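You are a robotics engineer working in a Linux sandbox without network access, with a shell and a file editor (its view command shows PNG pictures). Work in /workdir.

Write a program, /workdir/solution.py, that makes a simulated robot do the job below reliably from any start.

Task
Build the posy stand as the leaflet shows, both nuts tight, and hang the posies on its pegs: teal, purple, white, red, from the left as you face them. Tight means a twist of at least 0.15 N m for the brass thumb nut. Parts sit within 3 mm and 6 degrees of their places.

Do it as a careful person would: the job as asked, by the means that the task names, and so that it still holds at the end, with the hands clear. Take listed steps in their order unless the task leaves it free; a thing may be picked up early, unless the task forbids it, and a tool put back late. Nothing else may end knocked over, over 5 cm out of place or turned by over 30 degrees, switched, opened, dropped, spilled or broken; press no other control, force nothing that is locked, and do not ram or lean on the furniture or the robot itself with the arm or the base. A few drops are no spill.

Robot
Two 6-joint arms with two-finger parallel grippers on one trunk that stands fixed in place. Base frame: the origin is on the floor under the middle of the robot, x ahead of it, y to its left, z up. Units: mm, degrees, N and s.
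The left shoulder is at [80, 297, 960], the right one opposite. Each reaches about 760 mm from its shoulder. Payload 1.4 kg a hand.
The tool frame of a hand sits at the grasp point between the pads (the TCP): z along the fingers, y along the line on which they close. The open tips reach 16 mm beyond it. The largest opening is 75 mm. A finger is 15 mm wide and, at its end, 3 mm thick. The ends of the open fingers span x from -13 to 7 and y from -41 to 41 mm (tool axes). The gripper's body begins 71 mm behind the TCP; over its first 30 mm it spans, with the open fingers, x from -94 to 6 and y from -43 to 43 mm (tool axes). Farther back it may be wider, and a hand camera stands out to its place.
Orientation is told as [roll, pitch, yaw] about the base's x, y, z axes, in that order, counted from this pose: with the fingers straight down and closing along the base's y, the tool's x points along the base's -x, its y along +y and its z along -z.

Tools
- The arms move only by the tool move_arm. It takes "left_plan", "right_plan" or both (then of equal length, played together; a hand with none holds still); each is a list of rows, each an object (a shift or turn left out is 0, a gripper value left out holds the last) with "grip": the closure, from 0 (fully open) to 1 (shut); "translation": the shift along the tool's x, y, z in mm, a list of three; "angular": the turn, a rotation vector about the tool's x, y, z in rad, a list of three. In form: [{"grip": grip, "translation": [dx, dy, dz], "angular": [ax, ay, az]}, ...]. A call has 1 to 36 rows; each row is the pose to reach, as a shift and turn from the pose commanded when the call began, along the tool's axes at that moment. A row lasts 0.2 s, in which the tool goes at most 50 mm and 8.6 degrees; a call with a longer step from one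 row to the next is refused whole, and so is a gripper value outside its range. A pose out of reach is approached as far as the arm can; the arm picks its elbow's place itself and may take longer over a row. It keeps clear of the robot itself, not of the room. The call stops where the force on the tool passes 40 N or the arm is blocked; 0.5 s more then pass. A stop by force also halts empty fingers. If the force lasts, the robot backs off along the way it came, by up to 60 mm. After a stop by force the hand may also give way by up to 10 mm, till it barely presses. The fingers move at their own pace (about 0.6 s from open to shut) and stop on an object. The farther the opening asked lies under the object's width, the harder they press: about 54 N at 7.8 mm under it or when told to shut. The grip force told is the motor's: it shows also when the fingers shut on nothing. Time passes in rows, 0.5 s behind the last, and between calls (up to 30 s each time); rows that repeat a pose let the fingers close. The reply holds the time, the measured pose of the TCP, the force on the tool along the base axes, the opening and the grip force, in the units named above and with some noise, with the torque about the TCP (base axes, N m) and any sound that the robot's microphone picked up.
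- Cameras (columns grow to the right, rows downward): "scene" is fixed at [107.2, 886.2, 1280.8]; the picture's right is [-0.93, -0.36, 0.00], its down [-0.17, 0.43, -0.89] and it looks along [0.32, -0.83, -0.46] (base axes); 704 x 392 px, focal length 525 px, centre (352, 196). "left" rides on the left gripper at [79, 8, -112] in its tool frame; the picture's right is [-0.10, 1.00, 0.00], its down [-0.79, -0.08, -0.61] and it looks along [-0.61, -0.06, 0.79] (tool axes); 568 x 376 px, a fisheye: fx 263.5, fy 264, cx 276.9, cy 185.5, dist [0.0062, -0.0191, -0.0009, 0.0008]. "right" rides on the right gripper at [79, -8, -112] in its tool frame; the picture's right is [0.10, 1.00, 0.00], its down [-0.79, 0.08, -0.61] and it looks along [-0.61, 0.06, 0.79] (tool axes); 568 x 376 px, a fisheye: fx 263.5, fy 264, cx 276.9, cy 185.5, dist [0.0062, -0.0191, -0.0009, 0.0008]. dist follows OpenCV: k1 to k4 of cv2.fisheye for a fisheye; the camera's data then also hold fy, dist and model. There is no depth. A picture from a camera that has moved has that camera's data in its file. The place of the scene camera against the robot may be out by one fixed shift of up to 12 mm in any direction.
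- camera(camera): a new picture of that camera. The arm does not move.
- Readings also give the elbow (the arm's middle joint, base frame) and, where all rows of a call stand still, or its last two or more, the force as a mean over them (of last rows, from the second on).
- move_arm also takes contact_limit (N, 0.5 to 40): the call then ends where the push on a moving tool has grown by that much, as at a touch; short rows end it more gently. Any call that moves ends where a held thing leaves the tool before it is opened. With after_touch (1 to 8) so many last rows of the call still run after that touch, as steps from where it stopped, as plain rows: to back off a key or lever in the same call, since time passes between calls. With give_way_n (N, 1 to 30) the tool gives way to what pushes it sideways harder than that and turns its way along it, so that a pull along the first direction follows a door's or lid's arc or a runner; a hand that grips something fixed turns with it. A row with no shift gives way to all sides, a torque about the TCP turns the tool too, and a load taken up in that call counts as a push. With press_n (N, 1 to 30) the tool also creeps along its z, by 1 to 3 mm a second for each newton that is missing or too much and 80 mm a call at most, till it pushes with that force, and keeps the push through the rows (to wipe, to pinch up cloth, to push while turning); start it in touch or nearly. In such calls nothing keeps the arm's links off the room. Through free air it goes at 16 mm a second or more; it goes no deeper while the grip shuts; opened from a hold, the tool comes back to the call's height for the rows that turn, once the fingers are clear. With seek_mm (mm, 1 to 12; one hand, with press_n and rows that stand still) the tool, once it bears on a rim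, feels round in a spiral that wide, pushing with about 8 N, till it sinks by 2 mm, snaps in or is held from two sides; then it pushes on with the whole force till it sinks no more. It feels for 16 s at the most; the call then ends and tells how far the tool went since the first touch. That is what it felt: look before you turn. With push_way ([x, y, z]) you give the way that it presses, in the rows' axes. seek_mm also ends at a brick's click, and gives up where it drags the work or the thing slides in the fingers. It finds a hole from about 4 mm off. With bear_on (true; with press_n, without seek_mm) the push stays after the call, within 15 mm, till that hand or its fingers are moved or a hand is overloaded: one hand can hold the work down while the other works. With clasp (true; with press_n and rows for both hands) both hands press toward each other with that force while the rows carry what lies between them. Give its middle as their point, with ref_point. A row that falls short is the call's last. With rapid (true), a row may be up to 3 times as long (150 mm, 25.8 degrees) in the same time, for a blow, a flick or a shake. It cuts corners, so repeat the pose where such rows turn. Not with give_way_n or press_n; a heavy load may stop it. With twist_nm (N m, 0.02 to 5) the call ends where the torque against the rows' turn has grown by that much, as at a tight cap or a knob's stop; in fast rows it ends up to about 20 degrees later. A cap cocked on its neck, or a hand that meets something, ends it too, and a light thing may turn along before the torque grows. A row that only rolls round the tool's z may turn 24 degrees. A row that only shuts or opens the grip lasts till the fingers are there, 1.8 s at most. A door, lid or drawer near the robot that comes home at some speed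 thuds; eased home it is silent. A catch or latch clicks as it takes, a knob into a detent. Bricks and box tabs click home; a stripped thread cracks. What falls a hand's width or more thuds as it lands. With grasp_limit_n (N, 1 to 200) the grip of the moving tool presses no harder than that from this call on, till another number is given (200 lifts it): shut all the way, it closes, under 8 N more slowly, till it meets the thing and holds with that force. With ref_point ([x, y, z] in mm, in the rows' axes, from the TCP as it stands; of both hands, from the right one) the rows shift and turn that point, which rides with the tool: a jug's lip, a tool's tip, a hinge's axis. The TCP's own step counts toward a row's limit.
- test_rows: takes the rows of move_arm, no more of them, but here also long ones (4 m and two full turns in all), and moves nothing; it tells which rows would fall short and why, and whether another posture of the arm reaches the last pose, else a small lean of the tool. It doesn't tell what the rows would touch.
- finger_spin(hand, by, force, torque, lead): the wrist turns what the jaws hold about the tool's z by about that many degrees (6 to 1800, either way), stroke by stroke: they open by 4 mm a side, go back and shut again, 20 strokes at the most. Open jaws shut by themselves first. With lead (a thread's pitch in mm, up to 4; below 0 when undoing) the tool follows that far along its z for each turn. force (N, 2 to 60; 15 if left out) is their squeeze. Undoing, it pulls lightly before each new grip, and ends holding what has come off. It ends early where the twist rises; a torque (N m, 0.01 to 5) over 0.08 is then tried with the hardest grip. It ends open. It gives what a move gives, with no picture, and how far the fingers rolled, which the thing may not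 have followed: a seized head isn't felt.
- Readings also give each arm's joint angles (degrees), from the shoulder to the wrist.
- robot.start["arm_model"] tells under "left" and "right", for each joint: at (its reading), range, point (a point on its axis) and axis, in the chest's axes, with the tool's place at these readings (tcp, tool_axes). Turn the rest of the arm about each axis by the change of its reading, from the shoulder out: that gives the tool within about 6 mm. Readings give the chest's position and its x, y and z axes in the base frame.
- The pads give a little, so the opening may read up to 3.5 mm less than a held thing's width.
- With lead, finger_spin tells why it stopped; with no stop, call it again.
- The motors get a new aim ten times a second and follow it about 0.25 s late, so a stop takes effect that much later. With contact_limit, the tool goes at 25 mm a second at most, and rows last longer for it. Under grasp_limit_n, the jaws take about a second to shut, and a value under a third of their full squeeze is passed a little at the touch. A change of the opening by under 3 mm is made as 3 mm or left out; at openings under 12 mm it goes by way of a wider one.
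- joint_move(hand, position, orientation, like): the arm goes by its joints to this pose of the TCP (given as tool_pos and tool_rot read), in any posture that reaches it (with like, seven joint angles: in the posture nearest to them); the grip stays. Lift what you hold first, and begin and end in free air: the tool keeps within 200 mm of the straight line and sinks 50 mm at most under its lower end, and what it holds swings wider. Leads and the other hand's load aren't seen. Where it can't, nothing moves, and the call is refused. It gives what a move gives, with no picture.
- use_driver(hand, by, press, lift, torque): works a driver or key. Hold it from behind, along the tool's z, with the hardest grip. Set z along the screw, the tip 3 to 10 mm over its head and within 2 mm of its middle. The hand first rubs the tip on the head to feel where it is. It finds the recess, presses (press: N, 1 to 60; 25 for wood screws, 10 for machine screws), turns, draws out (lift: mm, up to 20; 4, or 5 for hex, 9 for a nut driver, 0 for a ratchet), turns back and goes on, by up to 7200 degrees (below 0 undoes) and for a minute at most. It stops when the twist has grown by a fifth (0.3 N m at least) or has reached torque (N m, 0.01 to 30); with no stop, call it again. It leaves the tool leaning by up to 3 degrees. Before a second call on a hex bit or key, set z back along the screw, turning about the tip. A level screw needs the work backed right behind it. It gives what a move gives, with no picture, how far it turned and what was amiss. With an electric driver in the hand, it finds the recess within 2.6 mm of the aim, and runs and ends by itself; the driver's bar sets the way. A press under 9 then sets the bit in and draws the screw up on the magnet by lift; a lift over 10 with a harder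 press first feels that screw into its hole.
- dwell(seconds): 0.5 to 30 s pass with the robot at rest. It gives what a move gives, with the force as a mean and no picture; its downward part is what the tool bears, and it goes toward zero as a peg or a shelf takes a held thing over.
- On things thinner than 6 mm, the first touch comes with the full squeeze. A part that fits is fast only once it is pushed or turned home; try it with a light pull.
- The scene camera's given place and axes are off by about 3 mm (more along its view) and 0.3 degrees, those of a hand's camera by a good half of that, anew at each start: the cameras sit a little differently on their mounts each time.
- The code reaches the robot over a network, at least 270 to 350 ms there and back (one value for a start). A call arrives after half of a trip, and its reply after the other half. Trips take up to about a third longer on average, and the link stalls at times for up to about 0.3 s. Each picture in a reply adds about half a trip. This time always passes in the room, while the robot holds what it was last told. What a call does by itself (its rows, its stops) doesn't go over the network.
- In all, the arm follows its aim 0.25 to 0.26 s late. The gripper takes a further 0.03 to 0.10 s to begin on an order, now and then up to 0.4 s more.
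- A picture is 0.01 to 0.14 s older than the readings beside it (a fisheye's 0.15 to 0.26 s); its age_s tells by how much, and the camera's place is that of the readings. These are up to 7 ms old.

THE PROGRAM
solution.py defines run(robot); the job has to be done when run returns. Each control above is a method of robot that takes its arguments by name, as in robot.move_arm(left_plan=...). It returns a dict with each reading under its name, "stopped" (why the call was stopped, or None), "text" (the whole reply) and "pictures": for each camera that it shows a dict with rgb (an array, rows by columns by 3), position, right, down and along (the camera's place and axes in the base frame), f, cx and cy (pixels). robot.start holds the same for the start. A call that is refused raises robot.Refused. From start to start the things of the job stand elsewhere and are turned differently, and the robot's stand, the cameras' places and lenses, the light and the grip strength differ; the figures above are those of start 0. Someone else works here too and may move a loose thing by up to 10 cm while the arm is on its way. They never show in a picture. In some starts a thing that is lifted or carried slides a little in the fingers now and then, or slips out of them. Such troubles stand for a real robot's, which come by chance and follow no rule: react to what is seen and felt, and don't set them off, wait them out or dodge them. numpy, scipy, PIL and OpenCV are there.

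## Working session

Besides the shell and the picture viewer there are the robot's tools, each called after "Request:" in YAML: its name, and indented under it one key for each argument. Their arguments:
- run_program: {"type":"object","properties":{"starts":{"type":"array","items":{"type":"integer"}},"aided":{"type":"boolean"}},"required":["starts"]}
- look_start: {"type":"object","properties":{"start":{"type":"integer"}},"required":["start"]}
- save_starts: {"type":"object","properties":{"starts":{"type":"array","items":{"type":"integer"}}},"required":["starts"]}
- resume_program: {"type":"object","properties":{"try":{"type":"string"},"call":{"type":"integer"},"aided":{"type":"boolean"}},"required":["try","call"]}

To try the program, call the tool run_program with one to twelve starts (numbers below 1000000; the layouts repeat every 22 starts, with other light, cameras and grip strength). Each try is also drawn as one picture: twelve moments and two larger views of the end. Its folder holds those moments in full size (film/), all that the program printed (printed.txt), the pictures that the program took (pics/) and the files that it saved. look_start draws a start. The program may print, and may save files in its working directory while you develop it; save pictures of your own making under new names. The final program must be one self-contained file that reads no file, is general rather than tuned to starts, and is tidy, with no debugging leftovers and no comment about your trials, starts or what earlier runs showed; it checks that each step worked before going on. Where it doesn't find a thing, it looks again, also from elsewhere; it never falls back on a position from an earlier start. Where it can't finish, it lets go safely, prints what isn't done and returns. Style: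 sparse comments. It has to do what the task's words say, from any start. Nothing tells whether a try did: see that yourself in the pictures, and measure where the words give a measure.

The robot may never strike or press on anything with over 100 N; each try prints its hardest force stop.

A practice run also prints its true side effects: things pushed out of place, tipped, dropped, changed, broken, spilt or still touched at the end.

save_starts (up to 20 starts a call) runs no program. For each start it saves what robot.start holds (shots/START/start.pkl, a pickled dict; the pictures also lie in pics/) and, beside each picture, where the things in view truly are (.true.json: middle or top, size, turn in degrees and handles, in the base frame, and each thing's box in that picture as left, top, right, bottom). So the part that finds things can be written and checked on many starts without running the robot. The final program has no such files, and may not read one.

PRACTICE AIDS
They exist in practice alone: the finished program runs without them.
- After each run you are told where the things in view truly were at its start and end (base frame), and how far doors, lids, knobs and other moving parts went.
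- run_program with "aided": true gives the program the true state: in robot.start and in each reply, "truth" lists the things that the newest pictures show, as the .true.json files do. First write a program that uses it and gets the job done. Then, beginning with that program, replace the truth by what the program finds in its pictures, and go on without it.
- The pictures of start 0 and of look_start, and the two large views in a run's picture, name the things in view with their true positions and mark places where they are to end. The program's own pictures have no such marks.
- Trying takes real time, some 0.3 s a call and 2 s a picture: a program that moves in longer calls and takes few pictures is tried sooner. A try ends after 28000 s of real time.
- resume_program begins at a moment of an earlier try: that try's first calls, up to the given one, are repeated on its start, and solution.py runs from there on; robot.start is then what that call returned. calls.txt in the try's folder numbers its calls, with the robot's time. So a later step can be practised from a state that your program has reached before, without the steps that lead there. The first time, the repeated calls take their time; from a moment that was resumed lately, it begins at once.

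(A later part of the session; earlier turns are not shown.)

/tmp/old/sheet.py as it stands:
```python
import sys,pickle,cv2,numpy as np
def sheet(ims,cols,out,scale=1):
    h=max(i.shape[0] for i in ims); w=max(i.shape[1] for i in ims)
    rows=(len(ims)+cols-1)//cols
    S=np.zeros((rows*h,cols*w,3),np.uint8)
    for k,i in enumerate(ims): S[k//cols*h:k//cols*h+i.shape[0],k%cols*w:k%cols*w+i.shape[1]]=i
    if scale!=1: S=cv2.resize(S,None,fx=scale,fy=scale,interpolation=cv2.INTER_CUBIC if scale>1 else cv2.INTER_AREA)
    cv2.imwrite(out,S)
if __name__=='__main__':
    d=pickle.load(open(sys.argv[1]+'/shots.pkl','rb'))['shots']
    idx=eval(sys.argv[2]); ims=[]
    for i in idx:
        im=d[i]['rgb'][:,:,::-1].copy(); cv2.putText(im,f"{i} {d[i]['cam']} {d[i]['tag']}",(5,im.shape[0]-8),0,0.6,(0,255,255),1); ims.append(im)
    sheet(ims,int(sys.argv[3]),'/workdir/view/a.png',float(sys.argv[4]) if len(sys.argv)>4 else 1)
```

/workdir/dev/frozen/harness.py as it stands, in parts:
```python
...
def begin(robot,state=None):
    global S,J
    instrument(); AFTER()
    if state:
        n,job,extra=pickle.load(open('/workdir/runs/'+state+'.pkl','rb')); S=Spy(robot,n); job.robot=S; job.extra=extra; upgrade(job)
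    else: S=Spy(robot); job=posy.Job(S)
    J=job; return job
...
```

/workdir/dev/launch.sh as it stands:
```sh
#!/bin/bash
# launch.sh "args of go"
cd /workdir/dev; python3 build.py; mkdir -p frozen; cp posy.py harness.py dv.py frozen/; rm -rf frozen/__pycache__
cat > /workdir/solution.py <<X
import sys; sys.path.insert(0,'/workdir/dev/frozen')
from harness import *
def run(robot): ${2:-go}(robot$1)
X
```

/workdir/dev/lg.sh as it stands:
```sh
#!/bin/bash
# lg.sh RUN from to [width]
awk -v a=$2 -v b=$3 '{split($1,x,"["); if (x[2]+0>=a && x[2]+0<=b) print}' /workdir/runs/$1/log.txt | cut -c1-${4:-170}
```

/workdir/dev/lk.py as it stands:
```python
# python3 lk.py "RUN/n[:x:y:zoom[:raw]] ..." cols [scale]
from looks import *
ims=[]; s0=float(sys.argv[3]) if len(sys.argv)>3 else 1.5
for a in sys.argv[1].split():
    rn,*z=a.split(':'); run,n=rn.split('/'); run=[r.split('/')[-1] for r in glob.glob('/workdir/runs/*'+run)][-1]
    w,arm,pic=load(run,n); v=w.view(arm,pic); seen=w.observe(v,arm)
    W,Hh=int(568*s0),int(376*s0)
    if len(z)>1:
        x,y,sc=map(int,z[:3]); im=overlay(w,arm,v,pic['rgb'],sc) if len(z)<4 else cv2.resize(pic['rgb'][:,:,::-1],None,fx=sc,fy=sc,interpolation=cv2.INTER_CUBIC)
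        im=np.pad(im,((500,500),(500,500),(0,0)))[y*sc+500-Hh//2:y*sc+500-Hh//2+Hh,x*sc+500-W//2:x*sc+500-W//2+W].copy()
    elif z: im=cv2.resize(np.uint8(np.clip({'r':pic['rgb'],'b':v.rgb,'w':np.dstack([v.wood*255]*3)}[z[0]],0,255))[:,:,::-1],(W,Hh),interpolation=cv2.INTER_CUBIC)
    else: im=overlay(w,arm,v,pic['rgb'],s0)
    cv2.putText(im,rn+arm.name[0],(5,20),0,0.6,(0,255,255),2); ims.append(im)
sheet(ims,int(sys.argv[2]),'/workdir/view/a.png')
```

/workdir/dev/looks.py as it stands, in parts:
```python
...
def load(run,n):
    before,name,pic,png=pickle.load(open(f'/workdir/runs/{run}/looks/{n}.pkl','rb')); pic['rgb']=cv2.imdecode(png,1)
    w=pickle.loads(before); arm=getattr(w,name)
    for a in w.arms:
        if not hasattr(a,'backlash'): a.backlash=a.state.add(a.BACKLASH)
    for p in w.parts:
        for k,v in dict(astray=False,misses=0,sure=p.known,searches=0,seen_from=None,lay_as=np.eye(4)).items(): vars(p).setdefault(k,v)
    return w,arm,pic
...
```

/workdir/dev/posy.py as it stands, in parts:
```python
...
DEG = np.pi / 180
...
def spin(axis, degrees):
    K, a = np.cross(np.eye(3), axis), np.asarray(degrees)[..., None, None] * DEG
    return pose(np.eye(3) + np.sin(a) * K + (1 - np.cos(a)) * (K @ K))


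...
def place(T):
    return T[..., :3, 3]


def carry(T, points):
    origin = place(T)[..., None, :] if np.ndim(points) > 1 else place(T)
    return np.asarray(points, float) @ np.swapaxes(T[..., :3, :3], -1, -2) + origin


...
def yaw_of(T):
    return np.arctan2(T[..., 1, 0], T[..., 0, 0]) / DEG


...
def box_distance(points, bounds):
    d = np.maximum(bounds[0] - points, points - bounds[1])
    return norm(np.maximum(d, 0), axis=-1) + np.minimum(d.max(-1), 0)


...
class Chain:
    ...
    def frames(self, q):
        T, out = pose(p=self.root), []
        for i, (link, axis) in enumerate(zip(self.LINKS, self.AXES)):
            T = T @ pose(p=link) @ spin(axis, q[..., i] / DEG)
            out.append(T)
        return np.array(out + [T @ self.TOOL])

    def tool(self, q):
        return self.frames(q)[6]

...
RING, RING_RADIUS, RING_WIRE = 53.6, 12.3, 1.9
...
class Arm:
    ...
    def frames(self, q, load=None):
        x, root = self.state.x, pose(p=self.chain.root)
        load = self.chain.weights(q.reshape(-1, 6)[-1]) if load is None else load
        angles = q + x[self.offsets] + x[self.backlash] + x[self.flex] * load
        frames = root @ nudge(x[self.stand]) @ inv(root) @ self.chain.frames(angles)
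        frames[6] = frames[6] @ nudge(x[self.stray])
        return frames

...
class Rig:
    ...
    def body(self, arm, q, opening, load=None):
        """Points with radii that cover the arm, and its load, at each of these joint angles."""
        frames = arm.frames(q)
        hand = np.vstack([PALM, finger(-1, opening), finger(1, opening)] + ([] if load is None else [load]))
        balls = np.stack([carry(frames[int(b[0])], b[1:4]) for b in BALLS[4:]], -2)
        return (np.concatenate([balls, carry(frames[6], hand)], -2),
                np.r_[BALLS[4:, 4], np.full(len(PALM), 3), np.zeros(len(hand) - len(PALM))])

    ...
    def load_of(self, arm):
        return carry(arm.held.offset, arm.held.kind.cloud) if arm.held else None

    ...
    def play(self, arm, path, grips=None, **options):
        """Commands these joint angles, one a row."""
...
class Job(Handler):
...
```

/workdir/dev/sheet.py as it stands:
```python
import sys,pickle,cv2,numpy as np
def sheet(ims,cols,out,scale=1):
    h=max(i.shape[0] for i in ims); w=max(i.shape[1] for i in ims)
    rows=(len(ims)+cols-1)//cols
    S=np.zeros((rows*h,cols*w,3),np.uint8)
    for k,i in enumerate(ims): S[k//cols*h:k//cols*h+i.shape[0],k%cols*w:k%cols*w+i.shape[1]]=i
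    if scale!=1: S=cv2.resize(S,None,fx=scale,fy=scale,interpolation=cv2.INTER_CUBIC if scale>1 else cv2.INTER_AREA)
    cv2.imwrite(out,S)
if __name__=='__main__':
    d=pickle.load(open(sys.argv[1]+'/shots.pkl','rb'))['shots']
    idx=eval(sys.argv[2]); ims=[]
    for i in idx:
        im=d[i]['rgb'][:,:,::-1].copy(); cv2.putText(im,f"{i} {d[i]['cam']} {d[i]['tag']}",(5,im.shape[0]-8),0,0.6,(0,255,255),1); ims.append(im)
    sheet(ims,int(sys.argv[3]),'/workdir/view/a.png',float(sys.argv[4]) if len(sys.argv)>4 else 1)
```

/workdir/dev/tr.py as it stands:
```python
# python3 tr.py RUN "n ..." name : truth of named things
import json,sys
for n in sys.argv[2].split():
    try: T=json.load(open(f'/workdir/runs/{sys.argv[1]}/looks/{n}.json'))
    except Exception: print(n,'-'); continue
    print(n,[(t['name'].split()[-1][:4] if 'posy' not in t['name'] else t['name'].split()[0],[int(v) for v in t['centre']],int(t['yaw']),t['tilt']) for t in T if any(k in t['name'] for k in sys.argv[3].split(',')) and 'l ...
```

```bash
cd /workdir/dev; ./lg.sh 045_start269 776 856 200; python3 tr.py 045_start269 "770 779 790 800 810 815 820 825 830 832 840 845 850" base,white
```

```text
[776 2387]   play right 2 [423.2  19.5 918.7  -0.1 -64.    4.6] lag [ 0.11 -0.1  -0.15  0.01 -0.2   0.24] F [-0.3, -0.6, -0.6] T 0.01 w 30.1
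[777 2389]   play right 8 [370.8  16.5 929.3  -0.2 -63.8   4.9] lag [ 0.18 -0.42  0.3   0.01 -0.26  0.17] F [0.6, -0.5, -0.5] T -0.01 w 30.1
[777 2389] > expect right purple
[778 2389] look right base+1.00/1.00 rail+0.95/0.93 post+0.97/0.95 post+1.00/0.98 teal+0.90/0.65 purple+0.91/0.67 red+0.93/0.86 nut+0.99/0.97 nut+0.94/0.93 0.2s
[778 2389] STEP hang white 30.0
[778 2389] > hang white 30.0
[778 2389] > free_up white
[778 2389] > pick right white
[779 2394]   play right 2 [371.1  15.2 930.1  -0.4 -63.7   5. ] lag [ 0.24 -0.2   0.27 -0.28 -0.34  0.21] F [0.8, 1.2, 0.2] T 0.0 w 45.1
[781 2406]   play right 45 [ 293.1 -233.2  808.6   -0.2   19.3   15.2] lag [-0.    0.41 -0.32 -0.23  0.4  -0.09] F [0.0, -0.8, -0.4] T 0.02 w 45.1
[781 2406] > confirm right white
[782 2406] look right base+0.97/0.95 post+1.00/1.00 white+0.91/0.88 0.4s
[783 2408]   play right 2 [ 292.9 -233.2  808.3    0.1   19.3   15.3] lag [ 0.1   0.41 -0.32 -0.22  0.17  0.1 ] F [-1.0, -1.0, -0.4] T -0.02 w 33.9
[784 2412]   play right 12 [ 294.7 -232.   789.9    0.1   19.3   14.8] lag [ 0.   -0.09  0.13 -0.14  0.07 -0.18] F [1.6, 0.3, -0.6] T 0.03 w 33.9
[785 2415]   play right 14 [ 294.4 -232.5  761.3    0.1   19.4   14.9] lag [ 0.04 -0.2   0.12 -0.13  0.1  -0.11] F [-0.9, -0.1, 0.0] T 0.0 w 33.9
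[786 2417]   play right 2 [ 294.4 -232.5  761.3    0.1   19.4   14.9] lag [ 0.04 -0.2   0.12 -0.13  0.1  -0.11] F [0.0, 0.3, 0.0] T 0.0 w 11.2
[787 2419]   play right 9 [ 293.9 -232.9  804.8    0.1   19.4   14.9] lag [ 0.07 -0.32 -0.11  0.38  0.08 -0.01] F [-0.2, -0.1, -0.7] T 0.01 w 11.2
[789 2431]   play right 43 [375.1 -67.8 931.  -10.6 -68.5   9.7] lag [ 1.17  0.47 -0.68 -2.61  3.84  0.73] F [-1.2, -4.1, 0.3] T -0.04 w 10.8
[789 2431] > watch right 25
[790 2432]   play left 2 [ 468.5  114.1 1039.3   11.3  -45.7  -56.8] lag [ 0.29  0.34 -0.62  0.75 -0.06  0.48] F [-0.5, 0.1, -0.4] T -0.05 w 0.0
[791 2435]   play left 8 [ 463.1   35.4 1036.1  -13.2  -49.7  -47.7] lag [ 0.06  0.22 -0.64  0.52 -0.01 -0.08] F [-1.1, -0.5, -0.4] T 0.02 w 0.0
[791 2435] > check_hold right left
[792 2435] look right rail!0.11/0.07 teal!0.14/0.21 purple!0.23/0.24 nut!0.26/0.32 0.4s
[793 2435] look left rail!0.04/0.03 white!0.87/0.87 nut!0.00/0.13 0.4s
[794 2435] look right rail!0.10/0.07 teal!0.14/0.22 purple!0.17/0.20 nut!0.22/0.27 0.4s
[795 2435] look left rail!0.03/0.03 purple!0.18/0.14 white!0.85/0.85 red!0.02/0.19 nut!0.00/0.13 0.5s
[795 2435] > align right 2.0
[796 2442]   play right 13 [397.8 -61.4 923.1  -8.2 -68.    8. ] lag [ 0.82  0.08 -0.4  -2.71  3.19 -0.01] F [-2.5, -4.1, 1.0] T -0.04 w 11.2
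[797 2445]   play right 11 [396.4 -51.1 923.9  -4.6 -68.6   6.8] lag [ 0.74 -0.11 -0.87 -1.59  2.81  0.42] F [-0.2, -2.8, 1.6] T -0.03 w 11.2
[798 2445] look right rail!0.17/0.06 teal!0.29/0.23 purple!0.10/0.14 0.4s
[799 2445] look left rail!0.06/0.04 purple!0.14/0.15 white!0.33/0.34 nut!0.00/0.13 0.6s
[799 2445] > check_hold right left
[800 2445] look right rail!0.17/0.06 teal!0.28/0.23 purple!0.12/0.14 0.3s
[801 2445] look left rail!0.06/0.04 purple!0.15/0.17 white!0.32/0.33 nut!0.00/0.13 0.6s
[802 2445] look right rail!0.19/0.06 teal!0.29/0.23 purple!0.12/0.14 0.3s
[803 2445] look left rail!0.06/0.04 purple!0.21/0.22 white!0.36/0.37 nut!0.00/0.13 0.5s
[804 2454]   play right 10 [396.7 -48.9 924.3  -3.6 -68.2   6.2] lag [ 0.84 -0.14 -0.8  -2.46  3.32  0.22] F [-1.1, -4.7, -0.1] T -0.02 w 11.2
[805 2457]   play right 10 [397.  -43.6 925.8  -1.4 -68.5   5.3] lag [ 0.77 -0.22 -0.85 -2.16  3.04  0.54] F [-1.2, -4.6, 0.5] T -0.03 w 11.2
[806 2457] look right rail!0.12/0.06 teal!0.23/0.21 purple!0.12/0.12 0.3s
[807 2457] look left rail!0.07/0.04 purple!0.11/0.14 white!0.32/0.34 nut!0.00/0.13 0.6s
[807 2457] > check_hold right left
[808 2457] look right rail!0.13/0.08 teal!0.23/0.22 purple!0.15/0.15 0.3s
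[809 2457] look left rail!0.08/0.05 purple!0.20/0.20 white!0.26/0.27 nut!0.00/0.13 0.5s
[810 2457] look right rail!0.11/0.06 teal!0.21/0.20 purple!0.14/0.14 0.4s
[811 2457] look left rail!0.07/0.05 purple!0.08/0.10 white!0.34/0.30 nut!0.00/0.13 0.5s
[812 2466]   play right 10 [397.  -42.7 926.2  -0.1 -68.3   4. ] lag [ 0.84 -0.2  -0.62 -2.69  2.84  0.06] F [0.0, -3.5, -0.4] T 0.01 w 11.2
[813 2466] look right rail!0.11/0.08 teal!0.18/0.18 purple!0.14/0.14 0.4s
[814 2466] look left rail!0.08/0.06 purple!0.19/0.21 white!0.30/0.26 nut!0.00/0.13 0.4s
[814 2466] > check_hold right left
[815 2466] look right rail!0.11/0.08 teal!0.32/0.29 purple!0.14/0.15 0.4s
[816 2466] look left rail!0.08/0.05 purple!0.21/0.23 white!0.27/0.29 nut!0.00/0.13 0.6s
[817 2466] look right rail!0.12/0.08 teal!0.18/0.17 purple!0.10/0.11 0.3s
[818 2466] look left rail!0.08/0.05 purple!0.19/0.20 white!0.33/0.33 nut!0.00/0.13 0.5s
[819 2477]   play right 19 [429.4 -41.  927.    1.9 -69.8   1.4] lag [ 0.92  0.16 -0.61 -1.57  3.67  0.22] F [-2.4, -4.0, 0.4] T -0.04 w 11.2
[820 2480]   play right 10 [431.  -40.  926.8   3.  -70.5   0.2] lag [ 0.93  0.43 -0.39 -1.12  3.84  0.47] F [-2.5, -4.2, 0.5] T -0.11 w 11.2
[821 2483]   play right 10 [430.3 -39.2 926.2   3.3 -70.6  -0.2] lag [ 0.77  0.57 -0.38  0.05  4.71  0.34] F [-2.0, -5.0, 1.3] T -0.01 w 11.2
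[822 2484]   play right 2 [425.1 -30.9 921.7   4.1 -68.9   1.8] lag [ 0.41  0.63 -0.18 -1.32  2.    0.05] F [-1.7, -3.6, 1.5] T -0.05 w 30.1
[823 2487]   play right 9 [366.  -16.  930.7   9.1 -67.4   1.4] lag [ 0.05 -0.4   0.27  0.2   0.25 -0.03] F [0.9, 0.8, -0.2] T 0.01 w 30.1
[823 2487] > expect right white
[824 2487] look right rail!0.24/0.12 teal!0.38/0.35 purple!0.09/0.11 nut!0.08/0.19 nut!0.03/0.12 0.3s
[824 2487] > inspect
[825 2494]   play left 26 [ 271.1  387.6 1008.6   -0.4  -10.1   19.8] lag [ 0.32 -0.03 -0.33  0.38  0.42  0.04] F [0.5, -0.2, 0.0] T -0.02 w 0.0
[826 2495]   play right 2 [365.6 -15.8 930.5   9.1 -67.4   1.5] lag [-0.   -0.38  0.18  0.29  0.2   0.  ] F [0.7, 0.2, -0.9] T 0.02 w 0.0
[827 2497]   play right 5 [378.7   9.9 898.6  -1.4 -67.1  14.4] lag [ 0.15  0.18 -0.47  0.29  0.26 -0.26] F [-0.4, 0.0, 0.1] T -0.08 w 0.0
[828 2497] look right rail!0.25/0.11 post!0.21/0.19 teal!0.97/0.81 white!0.59/0.42 0.4s
[828 2497] > inspect
[829 2505]   play right 30 [ 278.8 -375.8 1010.2    4.1  -10.3  -19.8] lag [-0.28 -0.09 -0.18  0.21  0.46 -0.5 ] F [0.4, 0.0, 0.0] T -0.02 w 0.0
[830 2507]   play left 2 [ 271.   387.6 1008.5   -0.4  -10.1   19.8] lag [ 0.31 -0.   -0.37  0.4   0.42  0.03] F [1.0, -0.6, 0.3] T 0.0 w 0.0
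[832 2518]   play left 44 [ 361.2 -116.2  900.3  -32.1  -65.6   18.4] lag [ 0.2  -0.11  0.33 -0.05 -0.02 -0.13] F [-0.7, 1.0, 1.4] T 0.01 w 0.0
[833 2518] look left rail!0.30/0.08 teal+0.82/0.66 purple!0.19/0.23 white+0.71/0.52 red+0.88/0.73 0.7s
[833 2518] STEP hang red 90.0
[833 2518] > hang red 90.0
[833 2518] > free_up red
[833 2518] > pick right red
[834 2523]   play right 2 [ 277.9 -375.9 1010.7    4.3  -10.2  -19.4] lag [-0.07 -0.1  -0.06 -0.11  0.19  0.  ] F [0.5, 0.3, -0.8] T -0.01 w 45.1
[835 2527]   play right 17 [ 461.6 -204.7  807.2    4.9  -14.     0.4] lag [ 0.12  0.1   0.06 -0.12  0.01 -0.12] F [0.3, -0.3, -0.4] T -0.05 w 45.1
[835 2527] > confirm right red
[836 2527] look right base!0.03/0.02 red!0.93/0.91 0.4s
[837 2530]   play right 5 [ 459.8 -187.8  854.9    8.8  -13.     0.9] lag [ 0.07 -0.55  0.06 -0.01  0.4   0.02] F [-0.3, -0.5, -0.7] T 0.02 w 45.1
[838 2530] look right base!0.05/0.04 red+0.98/0.95 0.5s
[839 2533]   play right 2 [ 460.5 -187.6  855.5    8.9  -13.2    0.9] lag [ 0.09 -0.46  0.07  0.11  0.34  0.05] F [0.6, 0.0, -0.7] T 0.02 w 33.9
[840 2538]   play right 20 [ 461.5 -203.5  787.4    4.9  -13.8    0.2] lag [ 0.08 -0.22 -0.09  0.15 -0.06 -0.11] F [-0.6, -0.3, -0.2] T 0.0 w 33.9
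[841 2541]   play right 10 [ 461.9 -209.9  789.7    3.5  -14.    -0. ] lag [-0.04  0.03 -0.11 -0.08  0.23 -0.15] F [-0.8, 0.6, 0.0] T 0.02 w 33.9
[842 2544]   play right 14 [ 462.8 -214.6  760.4    2.6  -14.1   -0.1] lag [ 0.13 -0.16 -0.03  0.   -0.04 -0.04] F [-1.4, -0.7, 0.5] T 0.0 w 33.9
[843 2547]   play right 10 [ 462.5 -217.1  760.6    1.5  -14.2    0.1] lag [ 0.   -0.12 -0.06 -0.1  -0.09  0.03] F [0.0, -0.4, -0.1] T 0.03 w 33.9
[844 2549]   play right 2 [ 462.6 -217.2  761.     1.5  -14.1    0.1] lag [ 0.02 -0.15  0.12 -0.35 -0.11  0.05] F [-0.4, -0.4, 0.2] T 0.02 w 11.2
[845 2551]   play right 9 [ 463.3 -215.8  804.5    1.7  -14.1    0.2] lag [ 0.05 -0.36 -0.08  0.18  0.02  0.05] F [1.2, 0.5, -0.5] T 0.03 w 11.2
[845 2551] > put_down right
[847 2567]   play left 68 [ 272.   388.5 1010.     0.3   -9.9   19.1] lag [ 0.58 -0.25  0.01  0.23 -0.18 -0.02] F [0.3, -1.3, 0.8] T -0.04 w 0.0
[848 2573]   play right 24 [ 320.8 -238.8  805.8    0.4  -13.4   -4. ] lag [ 0.11 -0.32  0.23 -0.36 -0.27  0.24] F [0.8, -0.8, -1.1] T -0.02 w 11.2
[848 2573] > check_hold right
[849 2573] look right base!0.23/0.11 0.3s
[850 2573] SETBACK in check_hold : the base isn't where it was
[850 2573] > lay_aside right
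[850 2573] > put_down right
[851 2577]   play right 4 [ 305.9 -247.2  805.6    0.3  -13.4   -4.2] lag [ 0.01 -0.41  0.29 -0.32 -0.12  0.04] F [-0.2, 0.5, -2.1] T -0.01 w 10.8
[851 2577] > check_hold right
[852 2577] look right  0.9s
[853 2577] look right  0.9s
[854 2582]   play right 8 [ 306.9 -247.2  770.7    0.3  -13.8   -4.1] lag [-0.03  0.16  0.29 -0.52 -0.01  0.12] F [0.0, 0.6, -1.2] T 0.0 w 10.8
[855 2584]   play right 6 [ 307.4 -246.9  761.4    0.3  -13.8   -4.1] lag [-0.07  0.28  0.44 -0.79 -0.01  0.08] F [-0.5, 0.1, 4.1] T 0.0 w 10.8
[856 2586]   play right 2 [ 307.2 -247.1  760.7    0.4  -13.9   -4.4] lag [ 0.02  0.24  0.23 -0.43 -0.03 -0.12] F [0.3, 0.6, -0.4] T 0.02 w 23.8
770 [('base', [463, -5, 753], -86, 0), ('white', [276, -236, 751], -75, 90)]
779 -
790 -
800 [('base', [435, 24, 753], -100, 0), ('white', [407, -51, 903], -88, 3)]
810 [('base', [436, 30, 753], -100, 0), ('white', [407, -43, 904], -86, 2)]
815 [('base', [436, 30, 753], -100, 0), ('white', [407, -42, 905], -87, 2)]
820 -
825 -
830 -
832 -
840 -
845 -
850 -
```

```bash
cd /workdir/dev; cat looks.py | head -30; cat > c3.py <<'E'
from looks import *
import posy
run,n0,calls=sys.argv[1],int(sys.argv[2]),[int(x) for x in sys.argv[3].split()]
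M=pickle.load(open(f'/workdir/runs/{run}/motion.pkl','rb'))
w,_,_=load(run,n0)
J=posy.Job.__new__(posy.Job); J.world=w; J.walls=[]
for n,name,q0,c0,path,q1,held in M:
    if n in calls:
        arm=getattr(w,name); print(n,name,held,len(path),arm.held and arm.held.name)
        load_=J.load_of(arm)
        pts,rad=J.body(arm,path,11,load_)
        fr=arm.frames(path)
        for i in range(len(path)):
            best=min(((box_distance(carry(inv(p.pose),pts[i]),b)-rad).min(),p.name,int((box_distance(carry(inv(p.pose),pts[i]),b)-rad).argmin())) for p in w.parts if p.known and p is not arm.held for b in p.kind.boxes)
            print(i,place(fr[6][i]).round(),Rotation.from_matrix((fr[6][i]@spin(Y,180))[:3,:3]).as_euler('xyz',degrees=True).round(),(path[i]/DEG).round(),'%.0f %s %d/%d'%(*best,len(rad)), carry(fr[6][i]@arm.held.offset,RING*X).round() if arm.held else '')
for p in w.parts: print(p.name,place(p.pose).round(),round(yaw_of(p.pose)))
E
python3 c3.py 045_start269 792 789; python3 lk.py "045_start269/782 045_start269/792 045_start269/793 045_start269/799" 2
```

```text
# python3 looks.py RUN "n1 n2:part:zoom ..." cols
from dv import *
import sys
from sheet import sheet
def load(run,n):
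    before,name,pic,png=pickle.load(open(f'/workdir/runs/{run}/looks/{n}.pkl','rb')); pic['rgb']=cv2.imdecode(png,1)
    w=pickle.loads(before); arm=getattr(w,name)
    for a in w.arms:
        if not hasattr(a,'backlash'): a.backlash=a.state.add(a.BACKLASH)
    for p in w.parts:
        for k,v in dict(astray=False,misses=0,sure=p.known,searches=0,seen_from=None,lay_as=np.eye(4)).items(): vars(p).setdefault(k,v)
    return w,arm,pic
if __name__=='__main__':
    ims=[]
    for a in sys.argv[2].split():
        n,*z=a.split(':'); w,arm,pic=load(sys.argv[1],n); v=w.view(arm,pic); seen=w.observe(v,arm)
        if z:
            x,y,sc=map(int,z[:3]); im=overlay(w,arm,v,pic['rgb'],sc) if len(z)<4 else cv2.resize(pic['rgb'][:,:,::-1],None,fx=sc,fy=sc,interpolation=cv2.INTER_CUBIC)
            im=np.pad(im,((400,400),(500,500),(0,0)))[y*sc+400-282:y*sc+400+282,x*sc+500-426:x*sc+500+426].copy()
        else: im=overlay(w,arm,v,pic['rgb'],1.5)
        cv2.putText(im,n+arm.name[0],(5,20),0,0.7,(0,255,255),2); ims.append(im)
    sheet(ims,int(sys.argv[3]) if len(sys.argv)>3 else 2,'/workdir/view/a.png')
789 right white 43 white
0 [ 291. -232.  810.] [ 0. 20. 15.] [17. 36. 16. 59. -1.  1.] 11 rail 7/332 [ 323. -224.  800.]
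1 [ 291. -231.  811.] [-0. 19. 15.] [17. 35. 17. 59. -2.  2.] 11 rail 7/332 [ 322. -223.  801.]
2 [ 291. -230.  812.] [-1. 19. 15.] [18. 34. 17. 58. -2.  2.] 11 rail 7/332 [ 322. -221.  803.]
3 [ 290. -227.  814.] [-1. 18. 15.] [19. 33. 18. 57. -3.  3.] 12 rail 7/332 [ 322. -219.  805.]
4 [ 290. -225.  817.] [-2. 16. 15.] [19. 32. 19. 56. -3.  4.] 14 rail 7/332 [ 322. -216.  809.]
5 [ 289. -221.  819.] [-3. 15. 15.] [20. 30. 21. 55. -4.  5.] 17 rail 7/332 [ 321. -213.  812.]
6 [ 288. -217.  823.] [-4. 13. 15.] [22. 28. 22. 54. -5.  6.] 23 rail 7/332 [ 320. -209.  817.]
7 [ 287. -213.  826.] [-5. 10. 15.] [23. 25. 24. 53. -6.  8.] 31 nut 7/332 [ 319. -204.  822.]
8 [ 285. -209.  830.] [-6.  8. 15.] [25. 23. 26. 51. -7.  9.] 34 rail 7/332 [ 318. -200.  827.]
9 [ 283. -204.  834.] [-7.  5. 15.] [26. 20. 28. 49. -8. 11.] 39 rail 7/332 [ 316. -195.  833.]
10 [ 281. -198.  839.] [-8.  2. 15.] [28. 17. 30. 48. -9. 13.] 47 rail 7/332 [ 314. -189.  839.]
11 [ 279. -193.  843.] [-8. -1. 15.] [ 30.  14.  32.  46. -10.  15.] 58 rail 7/332 [ 312. -184.  846.]
12 [ 279. -193.  852.] [-6. -4. 15.] [29. 11. 33. 45. -8. 13.] 72 rail 7/332 [ 312. -184.  856.]
13 [ 280. -193.  862.] [-3. -6. 15.] [28.  7. 35. 44. -6. 12.] 75 rail 33/332 [ 312. -184.  867.]
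14 [ 280. -193.  871.] [-1. -9. 16.] [26.  3. 37. 43. -4. 10.] 77 rail 32/332 [ 312. -184.  878.]
15 [ 280. -193.  881.] [  2. -12.  16.] [25. -1. 38. 42. -2.  9.] 82 rail 32/332 [ 312. -184.  890.]
16 [ 279. -193.  891.] [  4. -15.  16.] [24. -5. 40. 41.  0.  7.] 89 rail 32/332 [ 311. -185.  901.]
17 [ 278. -194.  901.] [  6. -18.  16.] [23. -9. 41. 40.  3.  6.] 99 rail 32/332 [ 309. -185.  913.]
18 [ 296. -187.  904.] [  6. -21.  17.] [23. -8. 40. 37.  2.  5.] 89 rail 32/332 [ 326. -178.  918.]
19 [ 318. -177.  906.] [  6. -24.  18.] [24. -5. 38. 34.  2.  5.] 74 rail 32/332 [ 347. -168.  921.]
20 [ 339. -166.  908.] [  5. -27.  18.] [24. -3. 36. 30.  1.  5.] 63 rail 29/332 [ 367. -157.  925.]
21 [ 344. -155.  913.] [  4. -31.  19.] [27. -4. 37. 26. -1.  6.] 57 rail 330/332 [ 370. -146.  932.]
22 [ 347. -143.  919.] [  4. -35.  20.] [29. -6. 39. 22. -3.  8.] 51 rail 330/332 [ 372. -134.  940.]
23 [ 350. -131.  926.] [  3. -40.  20.] [32. -7. 40. 18. -5.  9.] 46 rail 328/332 [ 374. -122.  949.]
24 [ 351. -118.  934.] [  4. -44.  20.] [34. -9. 42. 14. -7. 10.] 43 rail 326/332 [ 373. -110.  959.]
25 [ 352. -106.  943.] [  4. -48.  20.] [ 36. -10.  43.  11.  -9.  11.] 45 rail 326/332 [372. -99. 970.]
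26 [ 357. -100.  941.] [  3. -50.  20.] [ 38.  -9.  44.   8. -13.  12.] 41 rail 326/332 [377. -93. 969.]
27 [362. -94. 940.] [  1. -51.  19.] [ 40.  -7.  44.   5. -17.  14.] 37 rail 320/332 [381. -87. 967.]
28 [366. -87. 938.] [ -0. -53.  18.] [ 42.  -6.  44.   2. -20.  15.] 35 rail 320/332 [384. -82. 967.]
29 [369. -81. 937.] [ -1. -55.  17.] [ 44.  -5.  44.  -1. -24.  16.] 34 rail 320/332 [387. -76. 966.]
30 [372. -76. 936.] [ -2. -57.  16.] [ 45.  -3.  44.  -3. -27.  18.] 34 rail 320/332 [388. -71. 966.]
31 [373. -70. 936.] [ -3. -59.  15.] [ 47.  -2.  44.  -5. -31.  19.] 35 rail 324/332 [389. -66. 966.]
32 [374. -65. 935.] [ -3. -61.  14.] [ 48.  -1.  45.  -8. -34.  20.] 32 rail 312/332 [389. -62. 966.]
33 [375. -61. 935.] [ -3. -62.  12.] [ 50.   0.  45. -10. -36.  21.] 30 rail 312/332 [389. -58. 966.]
34 [375. -57. 935.] [ -3. -64.  11.] [ 51.   1.  45. -11. -39.  22.] 29 rail 312/332 [388. -54. 966.]
35 [375. -53. 935.] [ -2. -65.   9.] [ 52.   2.  45. -13. -41.  22.] 29 rail 312/332 [388. -51. 966.]
36 [374. -50. 935.] [ -2. -66.   8.] [ 53.   3.  45. -14. -43.  23.] 30 rail 312/332 [387. -48. 966.]
37 [374. -48. 934.] [ -1. -67.   6.] [ 54.   4.  45. -16. -45.  24.] 30 rail 312/332 [386. -46. 967.]
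38 [373. -46. 934.] [ -0. -68.   5.] [ 54.   4.  45. -17. -46.  24.] 31 rail 312/332 [385. -45. 967.]
39 [373. -44. 934.] [  0. -68.   4.] [ 55.   5.  45. -17. -47.  24.] 31 rail 312/332 [384. -43. 967.]
40 [373. -43. 934.] [  1. -69.   4.] [ 55.   5.  45. -18. -48.  25.] 32 rail 310/332 [383. -43. 967.]
41 [373. -43. 934.] [  1. -69.   3.] [ 55.   5.  45. -18. -48.  25.] 32 rail 310/332 [383. -42. 967.]
42 [373. -43. 934.] [  1. -69.   3.] [ 55.   5.  45. -18. -48.  25.] 32 rail 310/332 [383. -42. 967.]
base [462.  -7. 740.] -86
rail [462.  -7. 941.] -86
post [453. 128. 747.] -72
post [ 472. -142.  747.] 176
teal [431.  81. 894.] 122
purple [439.  20. 892.] 40
white [385. -69. 910.] 75
red [ 453. -223.  751.] 0
nut [453. 127. 963.] -87
nut [ 472. -142.  963.] 3
```

View /workdir/view/a.png

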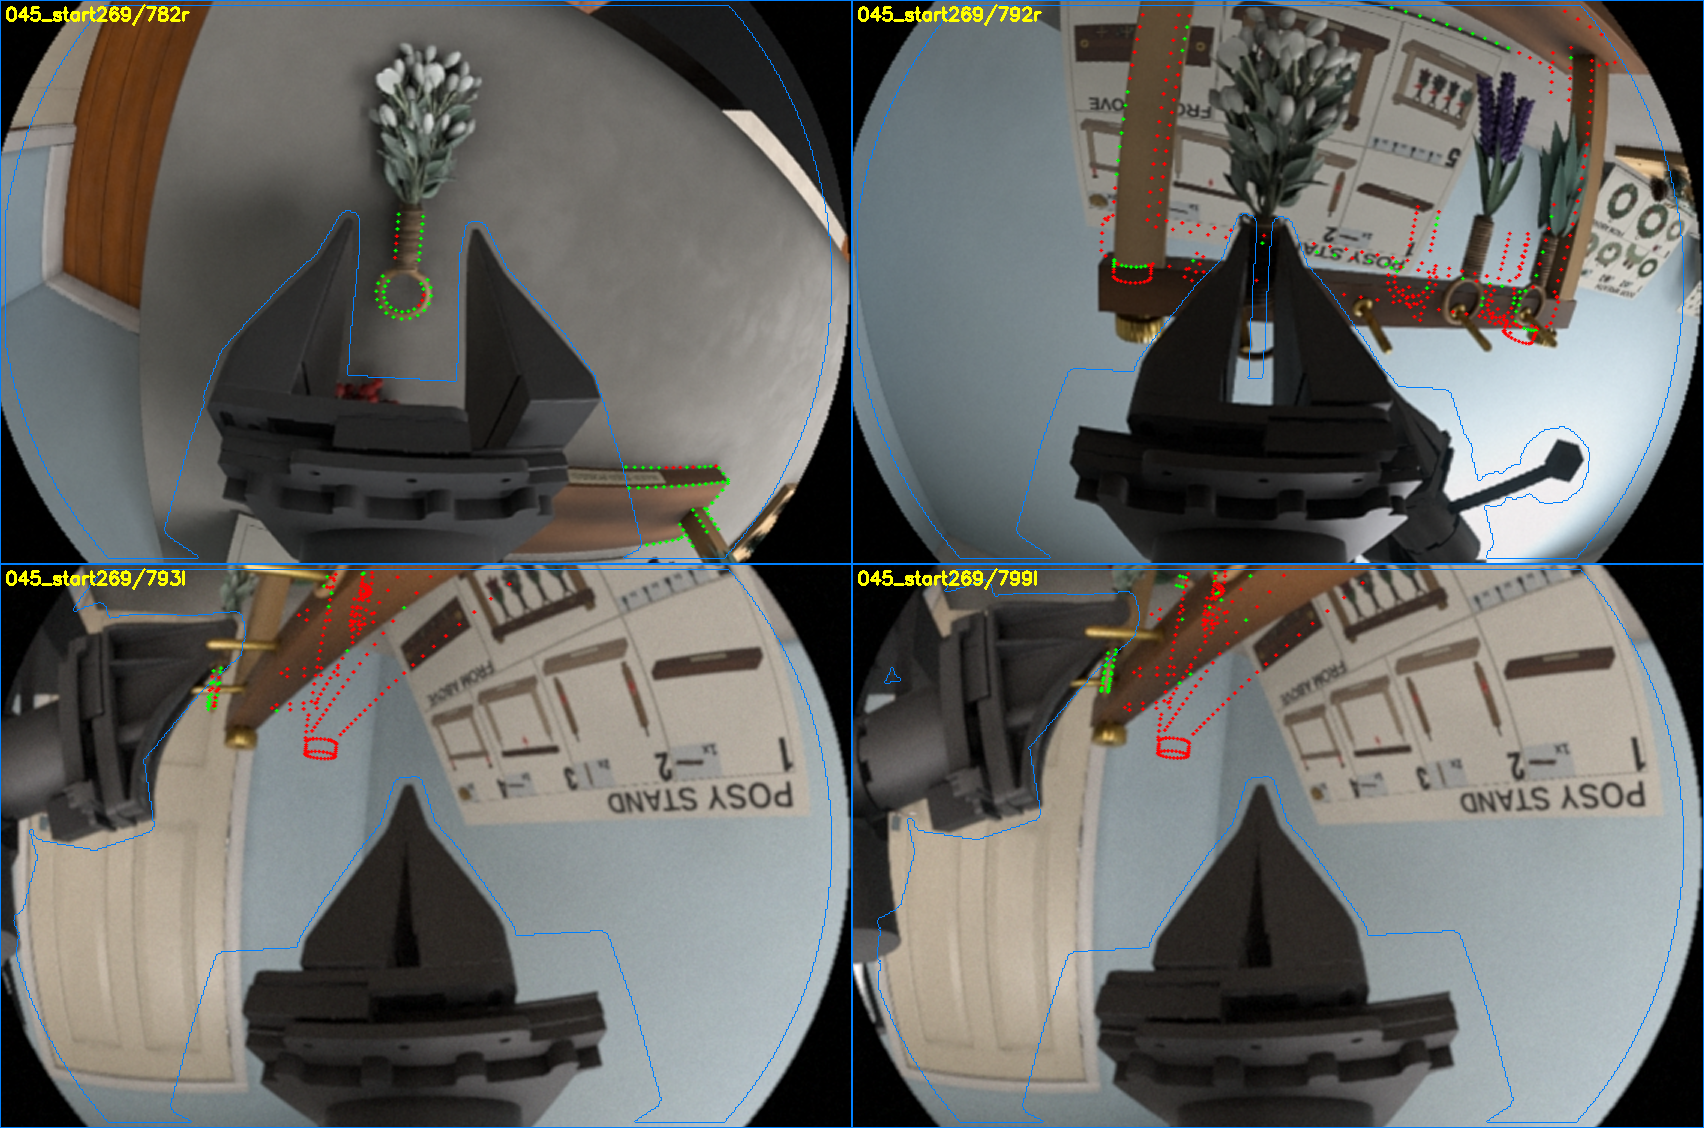

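```bash
cd /workdir/dev; grep -n "^ *78[5-9]\|^ *790" ../runs/045_start269/calls.txt | cut -c1-200; cat >> harness.py <<'E'

def replay(robot,run,look,call,cuts):
    """plays a logged path in pieces, with scene pictures"""
    import looks
    job=begin(robot); job.world=looks.load(run,look)[0]
    M=pickle.load(open(f'/workdir/runs/{run}/motion.pkl','rb')); n,name,q0,c0,path,q1,held=[m for m in M if m[0]==call][0]
    arm=getattr(job.world,name); arm.aim=arm.chain.tool(c0); at=0
    def show(k):
        r=robot.camera(camera='scene'); print(k,[(t['centre'],t['yaw'],t['tilt']) for t in r['truth'] if 'stand base' in t['name'] or 'rail' in t['name']])
        cv2.imwrite(f'rp_{k:02d}.png',r['pictures']['scene']['rgb'][:,:,::-1])
    show(0)
    for k in cuts:
        job.play(arm,path[at:k]); at=k; show(k)
E
cp looks.py sheet.py frozen/ ; ./launch.sh ",'045_start269',792,789,[4,6,8,10,12,15,18,22,26,30,34,43]" replay; cp looks.py sheet.py frozen/
```

```text
785:785 2415.2 s move_arm
786:786 2416.7 s move_arm
787:787 2419.4 s move_arm
788:788 2428.5 s move_arm
789:789 2430.8 s move_arm
790:790 2432.3 s move_arm
```

Request:
resume_program:
  try: "045_start269"
  call: 787
  aided: true

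```text
start 269: the program ran to its end; ended at 2447 s after 25 calls; force stops 0; side effects: ps buds is still touched; picture: runs/046_start269/film.png
truly, at the start (base frame, mm): stand base middle [463.0, -5.0, 753.0], turned -85.0 degrees; square post middle [546.0, 209.0, 751.0], turned -92.0 degrees; square post middle [412.0, 290.0, 751.0], turned -85.0 degrees; peg rail middle [319.0, 58.0, 751.0], turned -100.0 degrees; teal posy middle [454.0, -310.0, 751.0], turned -102.0 degrees; purple posy middle [235.0, -329.0, 751.0], turned -82.0 degrees; white posy middle [276.0, -236.0, 751.0], turned -75.0 degrees; red posy middle [454.0, -220.0, 751.0], turned -90.0 degrees; brass thumb nut middle [227.0, 91.0, 747.0], turned -163.0 degrees; brass thumb nut middle [301.0, -138.0, 747.0], turned -38.0 degrees; posy stand leaflet middle [658.0, -71.0, 873.0], turned -88.0 degrees; red berry cluster middle [472.0, 467.0, 766.0], turned 169.0 degrees
truly, at the end (base frame, mm): stand base middle [431.0, 5.0, 753.0], turned -98.0 degrees; square post middle [450.0, 140.0, 861.0], turned 170.0 degrees; square post middle [412.0, -126.0, 867.0], turned -100.0 degrees; peg rail middle [415.0, 11.0, 955.0], turned -98.0 degrees; teal posy middle [431.0, 100.0, 892.0], turned -98.0 degrees; purple posy middle [423.0, 40.0, 893.0], turned -98.0 degrees; white posy middle [385.0, -72.0, 909.0], turned -91.0 degrees; red posy middle [454.0, -220.0, 751.0], turned -90.0 degrees; brass thumb nut middle [450.0, 142.0, 970.0], turned -95.0 degrees; brass thumb nut middle [413.0, -124.0, 976.0], turned -135.0 degrees; posy stand leaflet middle [658.0, -71.0, 873.0], turned -88.0 degrees; red berry cluster middle [472.0, 467.0, 766.0], turned 169.0 degrees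; teal succulent middle [550.0, 467.0, 765.0], turned -117.0 degrees
0 [([463.0, -5.0, 753.0], -86.0, 0), ([447.0, -6.0, 952.0], -86.0, 0)]
4 [([461.0, -5.0, 753.0], -86.0, 0), ([443.0, -5.0, 952.0], -86.0, 0)]
6 [([454.0, -3.0, 760.0], -89.0, 2), ([438.0, 7.0, 959.0], -89.0, 3)]
8 [([445.0, 1.0, 768.0], -92.0, 6), ([429.0, 24.0, 968.0], -92.0, 6)]
10 [([433.0, 6.0, 775.0], -97.0, 8), ([420.0, 40.0, 974.0], -97.0, 9)]
12 [([433.0, 2.0, 753.0], -97.0, 0), ([419.0, 8.0, 956.0], -97.0, 1)]
15 [([433.0, 2.0, 753.0], -97.0, 0), ([417.0, 8.0, 955.0], -97.0, 1)]
18 [([433.0, 2.0, 753.0], -97.0, 0), ([417.0, 8.0, 955.0], -97.0, 1)]
22 [([433.0, 2.0, 753.0], -97.0, 0), ([417.0, 8.0, 955.0], -97.0, 1)]
26 [([433.0, 2.0, 753.0], -97.0, 0), ([417.0, 8.0, 955.0], -97.0, 1)]
30 [([433.0, 2.0, 753.0], -97.0, 0), ([417.0, 8.0, 955.0], -97.0, 1)]
34 [([433.0, 2.0, 753.0], -97.0, 0), ([419.0, 8.0, 955.0], -97.0, 1)]
43 [([431.0, 5.0, 753.0], -98.0, 0), ([415.0, 11.0, 955.0], -98.0, 1)]
```

```bash
cd /workdir/dev; python3 - <<'E'
import cv2,glob
from sheet import sheet
fs=sorted(glob.glob('/workdir/runs/046_start269/**/rp_*.png',recursive=True)); print(fs)
ims=[cv2.resize(cv2.imread(f)[0:300,200:560],None,fx=2.2,fy=2.2,interpolation=cv2.INTER_CUBIC) for f in fs[:6]]
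sheet(ims,3,'/workdir/view/a.png')
E
```

```text
['/workdir/runs/046_start269/rp_00.png', '/workdir/runs/046_start269/rp_04.png', '/workdir/runs/046_start269/rp_06.png', '/workdir/runs/046_start269/rp_08.png', '/workdir/runs/046_start269/rp_10.png', '/workdir/runs/046_start269/rp_12.png', '/workdir/runs/046_start269/rp_15.png', '/workdir/runs/046_start269/rp_18.png', '/workdir/runs/046_start269/rp_22.png', '/workdir/runs/046_start269/rp_26.png', '/workdir/runs/046_start269/rp_30.png', '/workdir/runs/046_start269/rp_34.png', '/workdir/runs/046_start269/rp_43.png']
```

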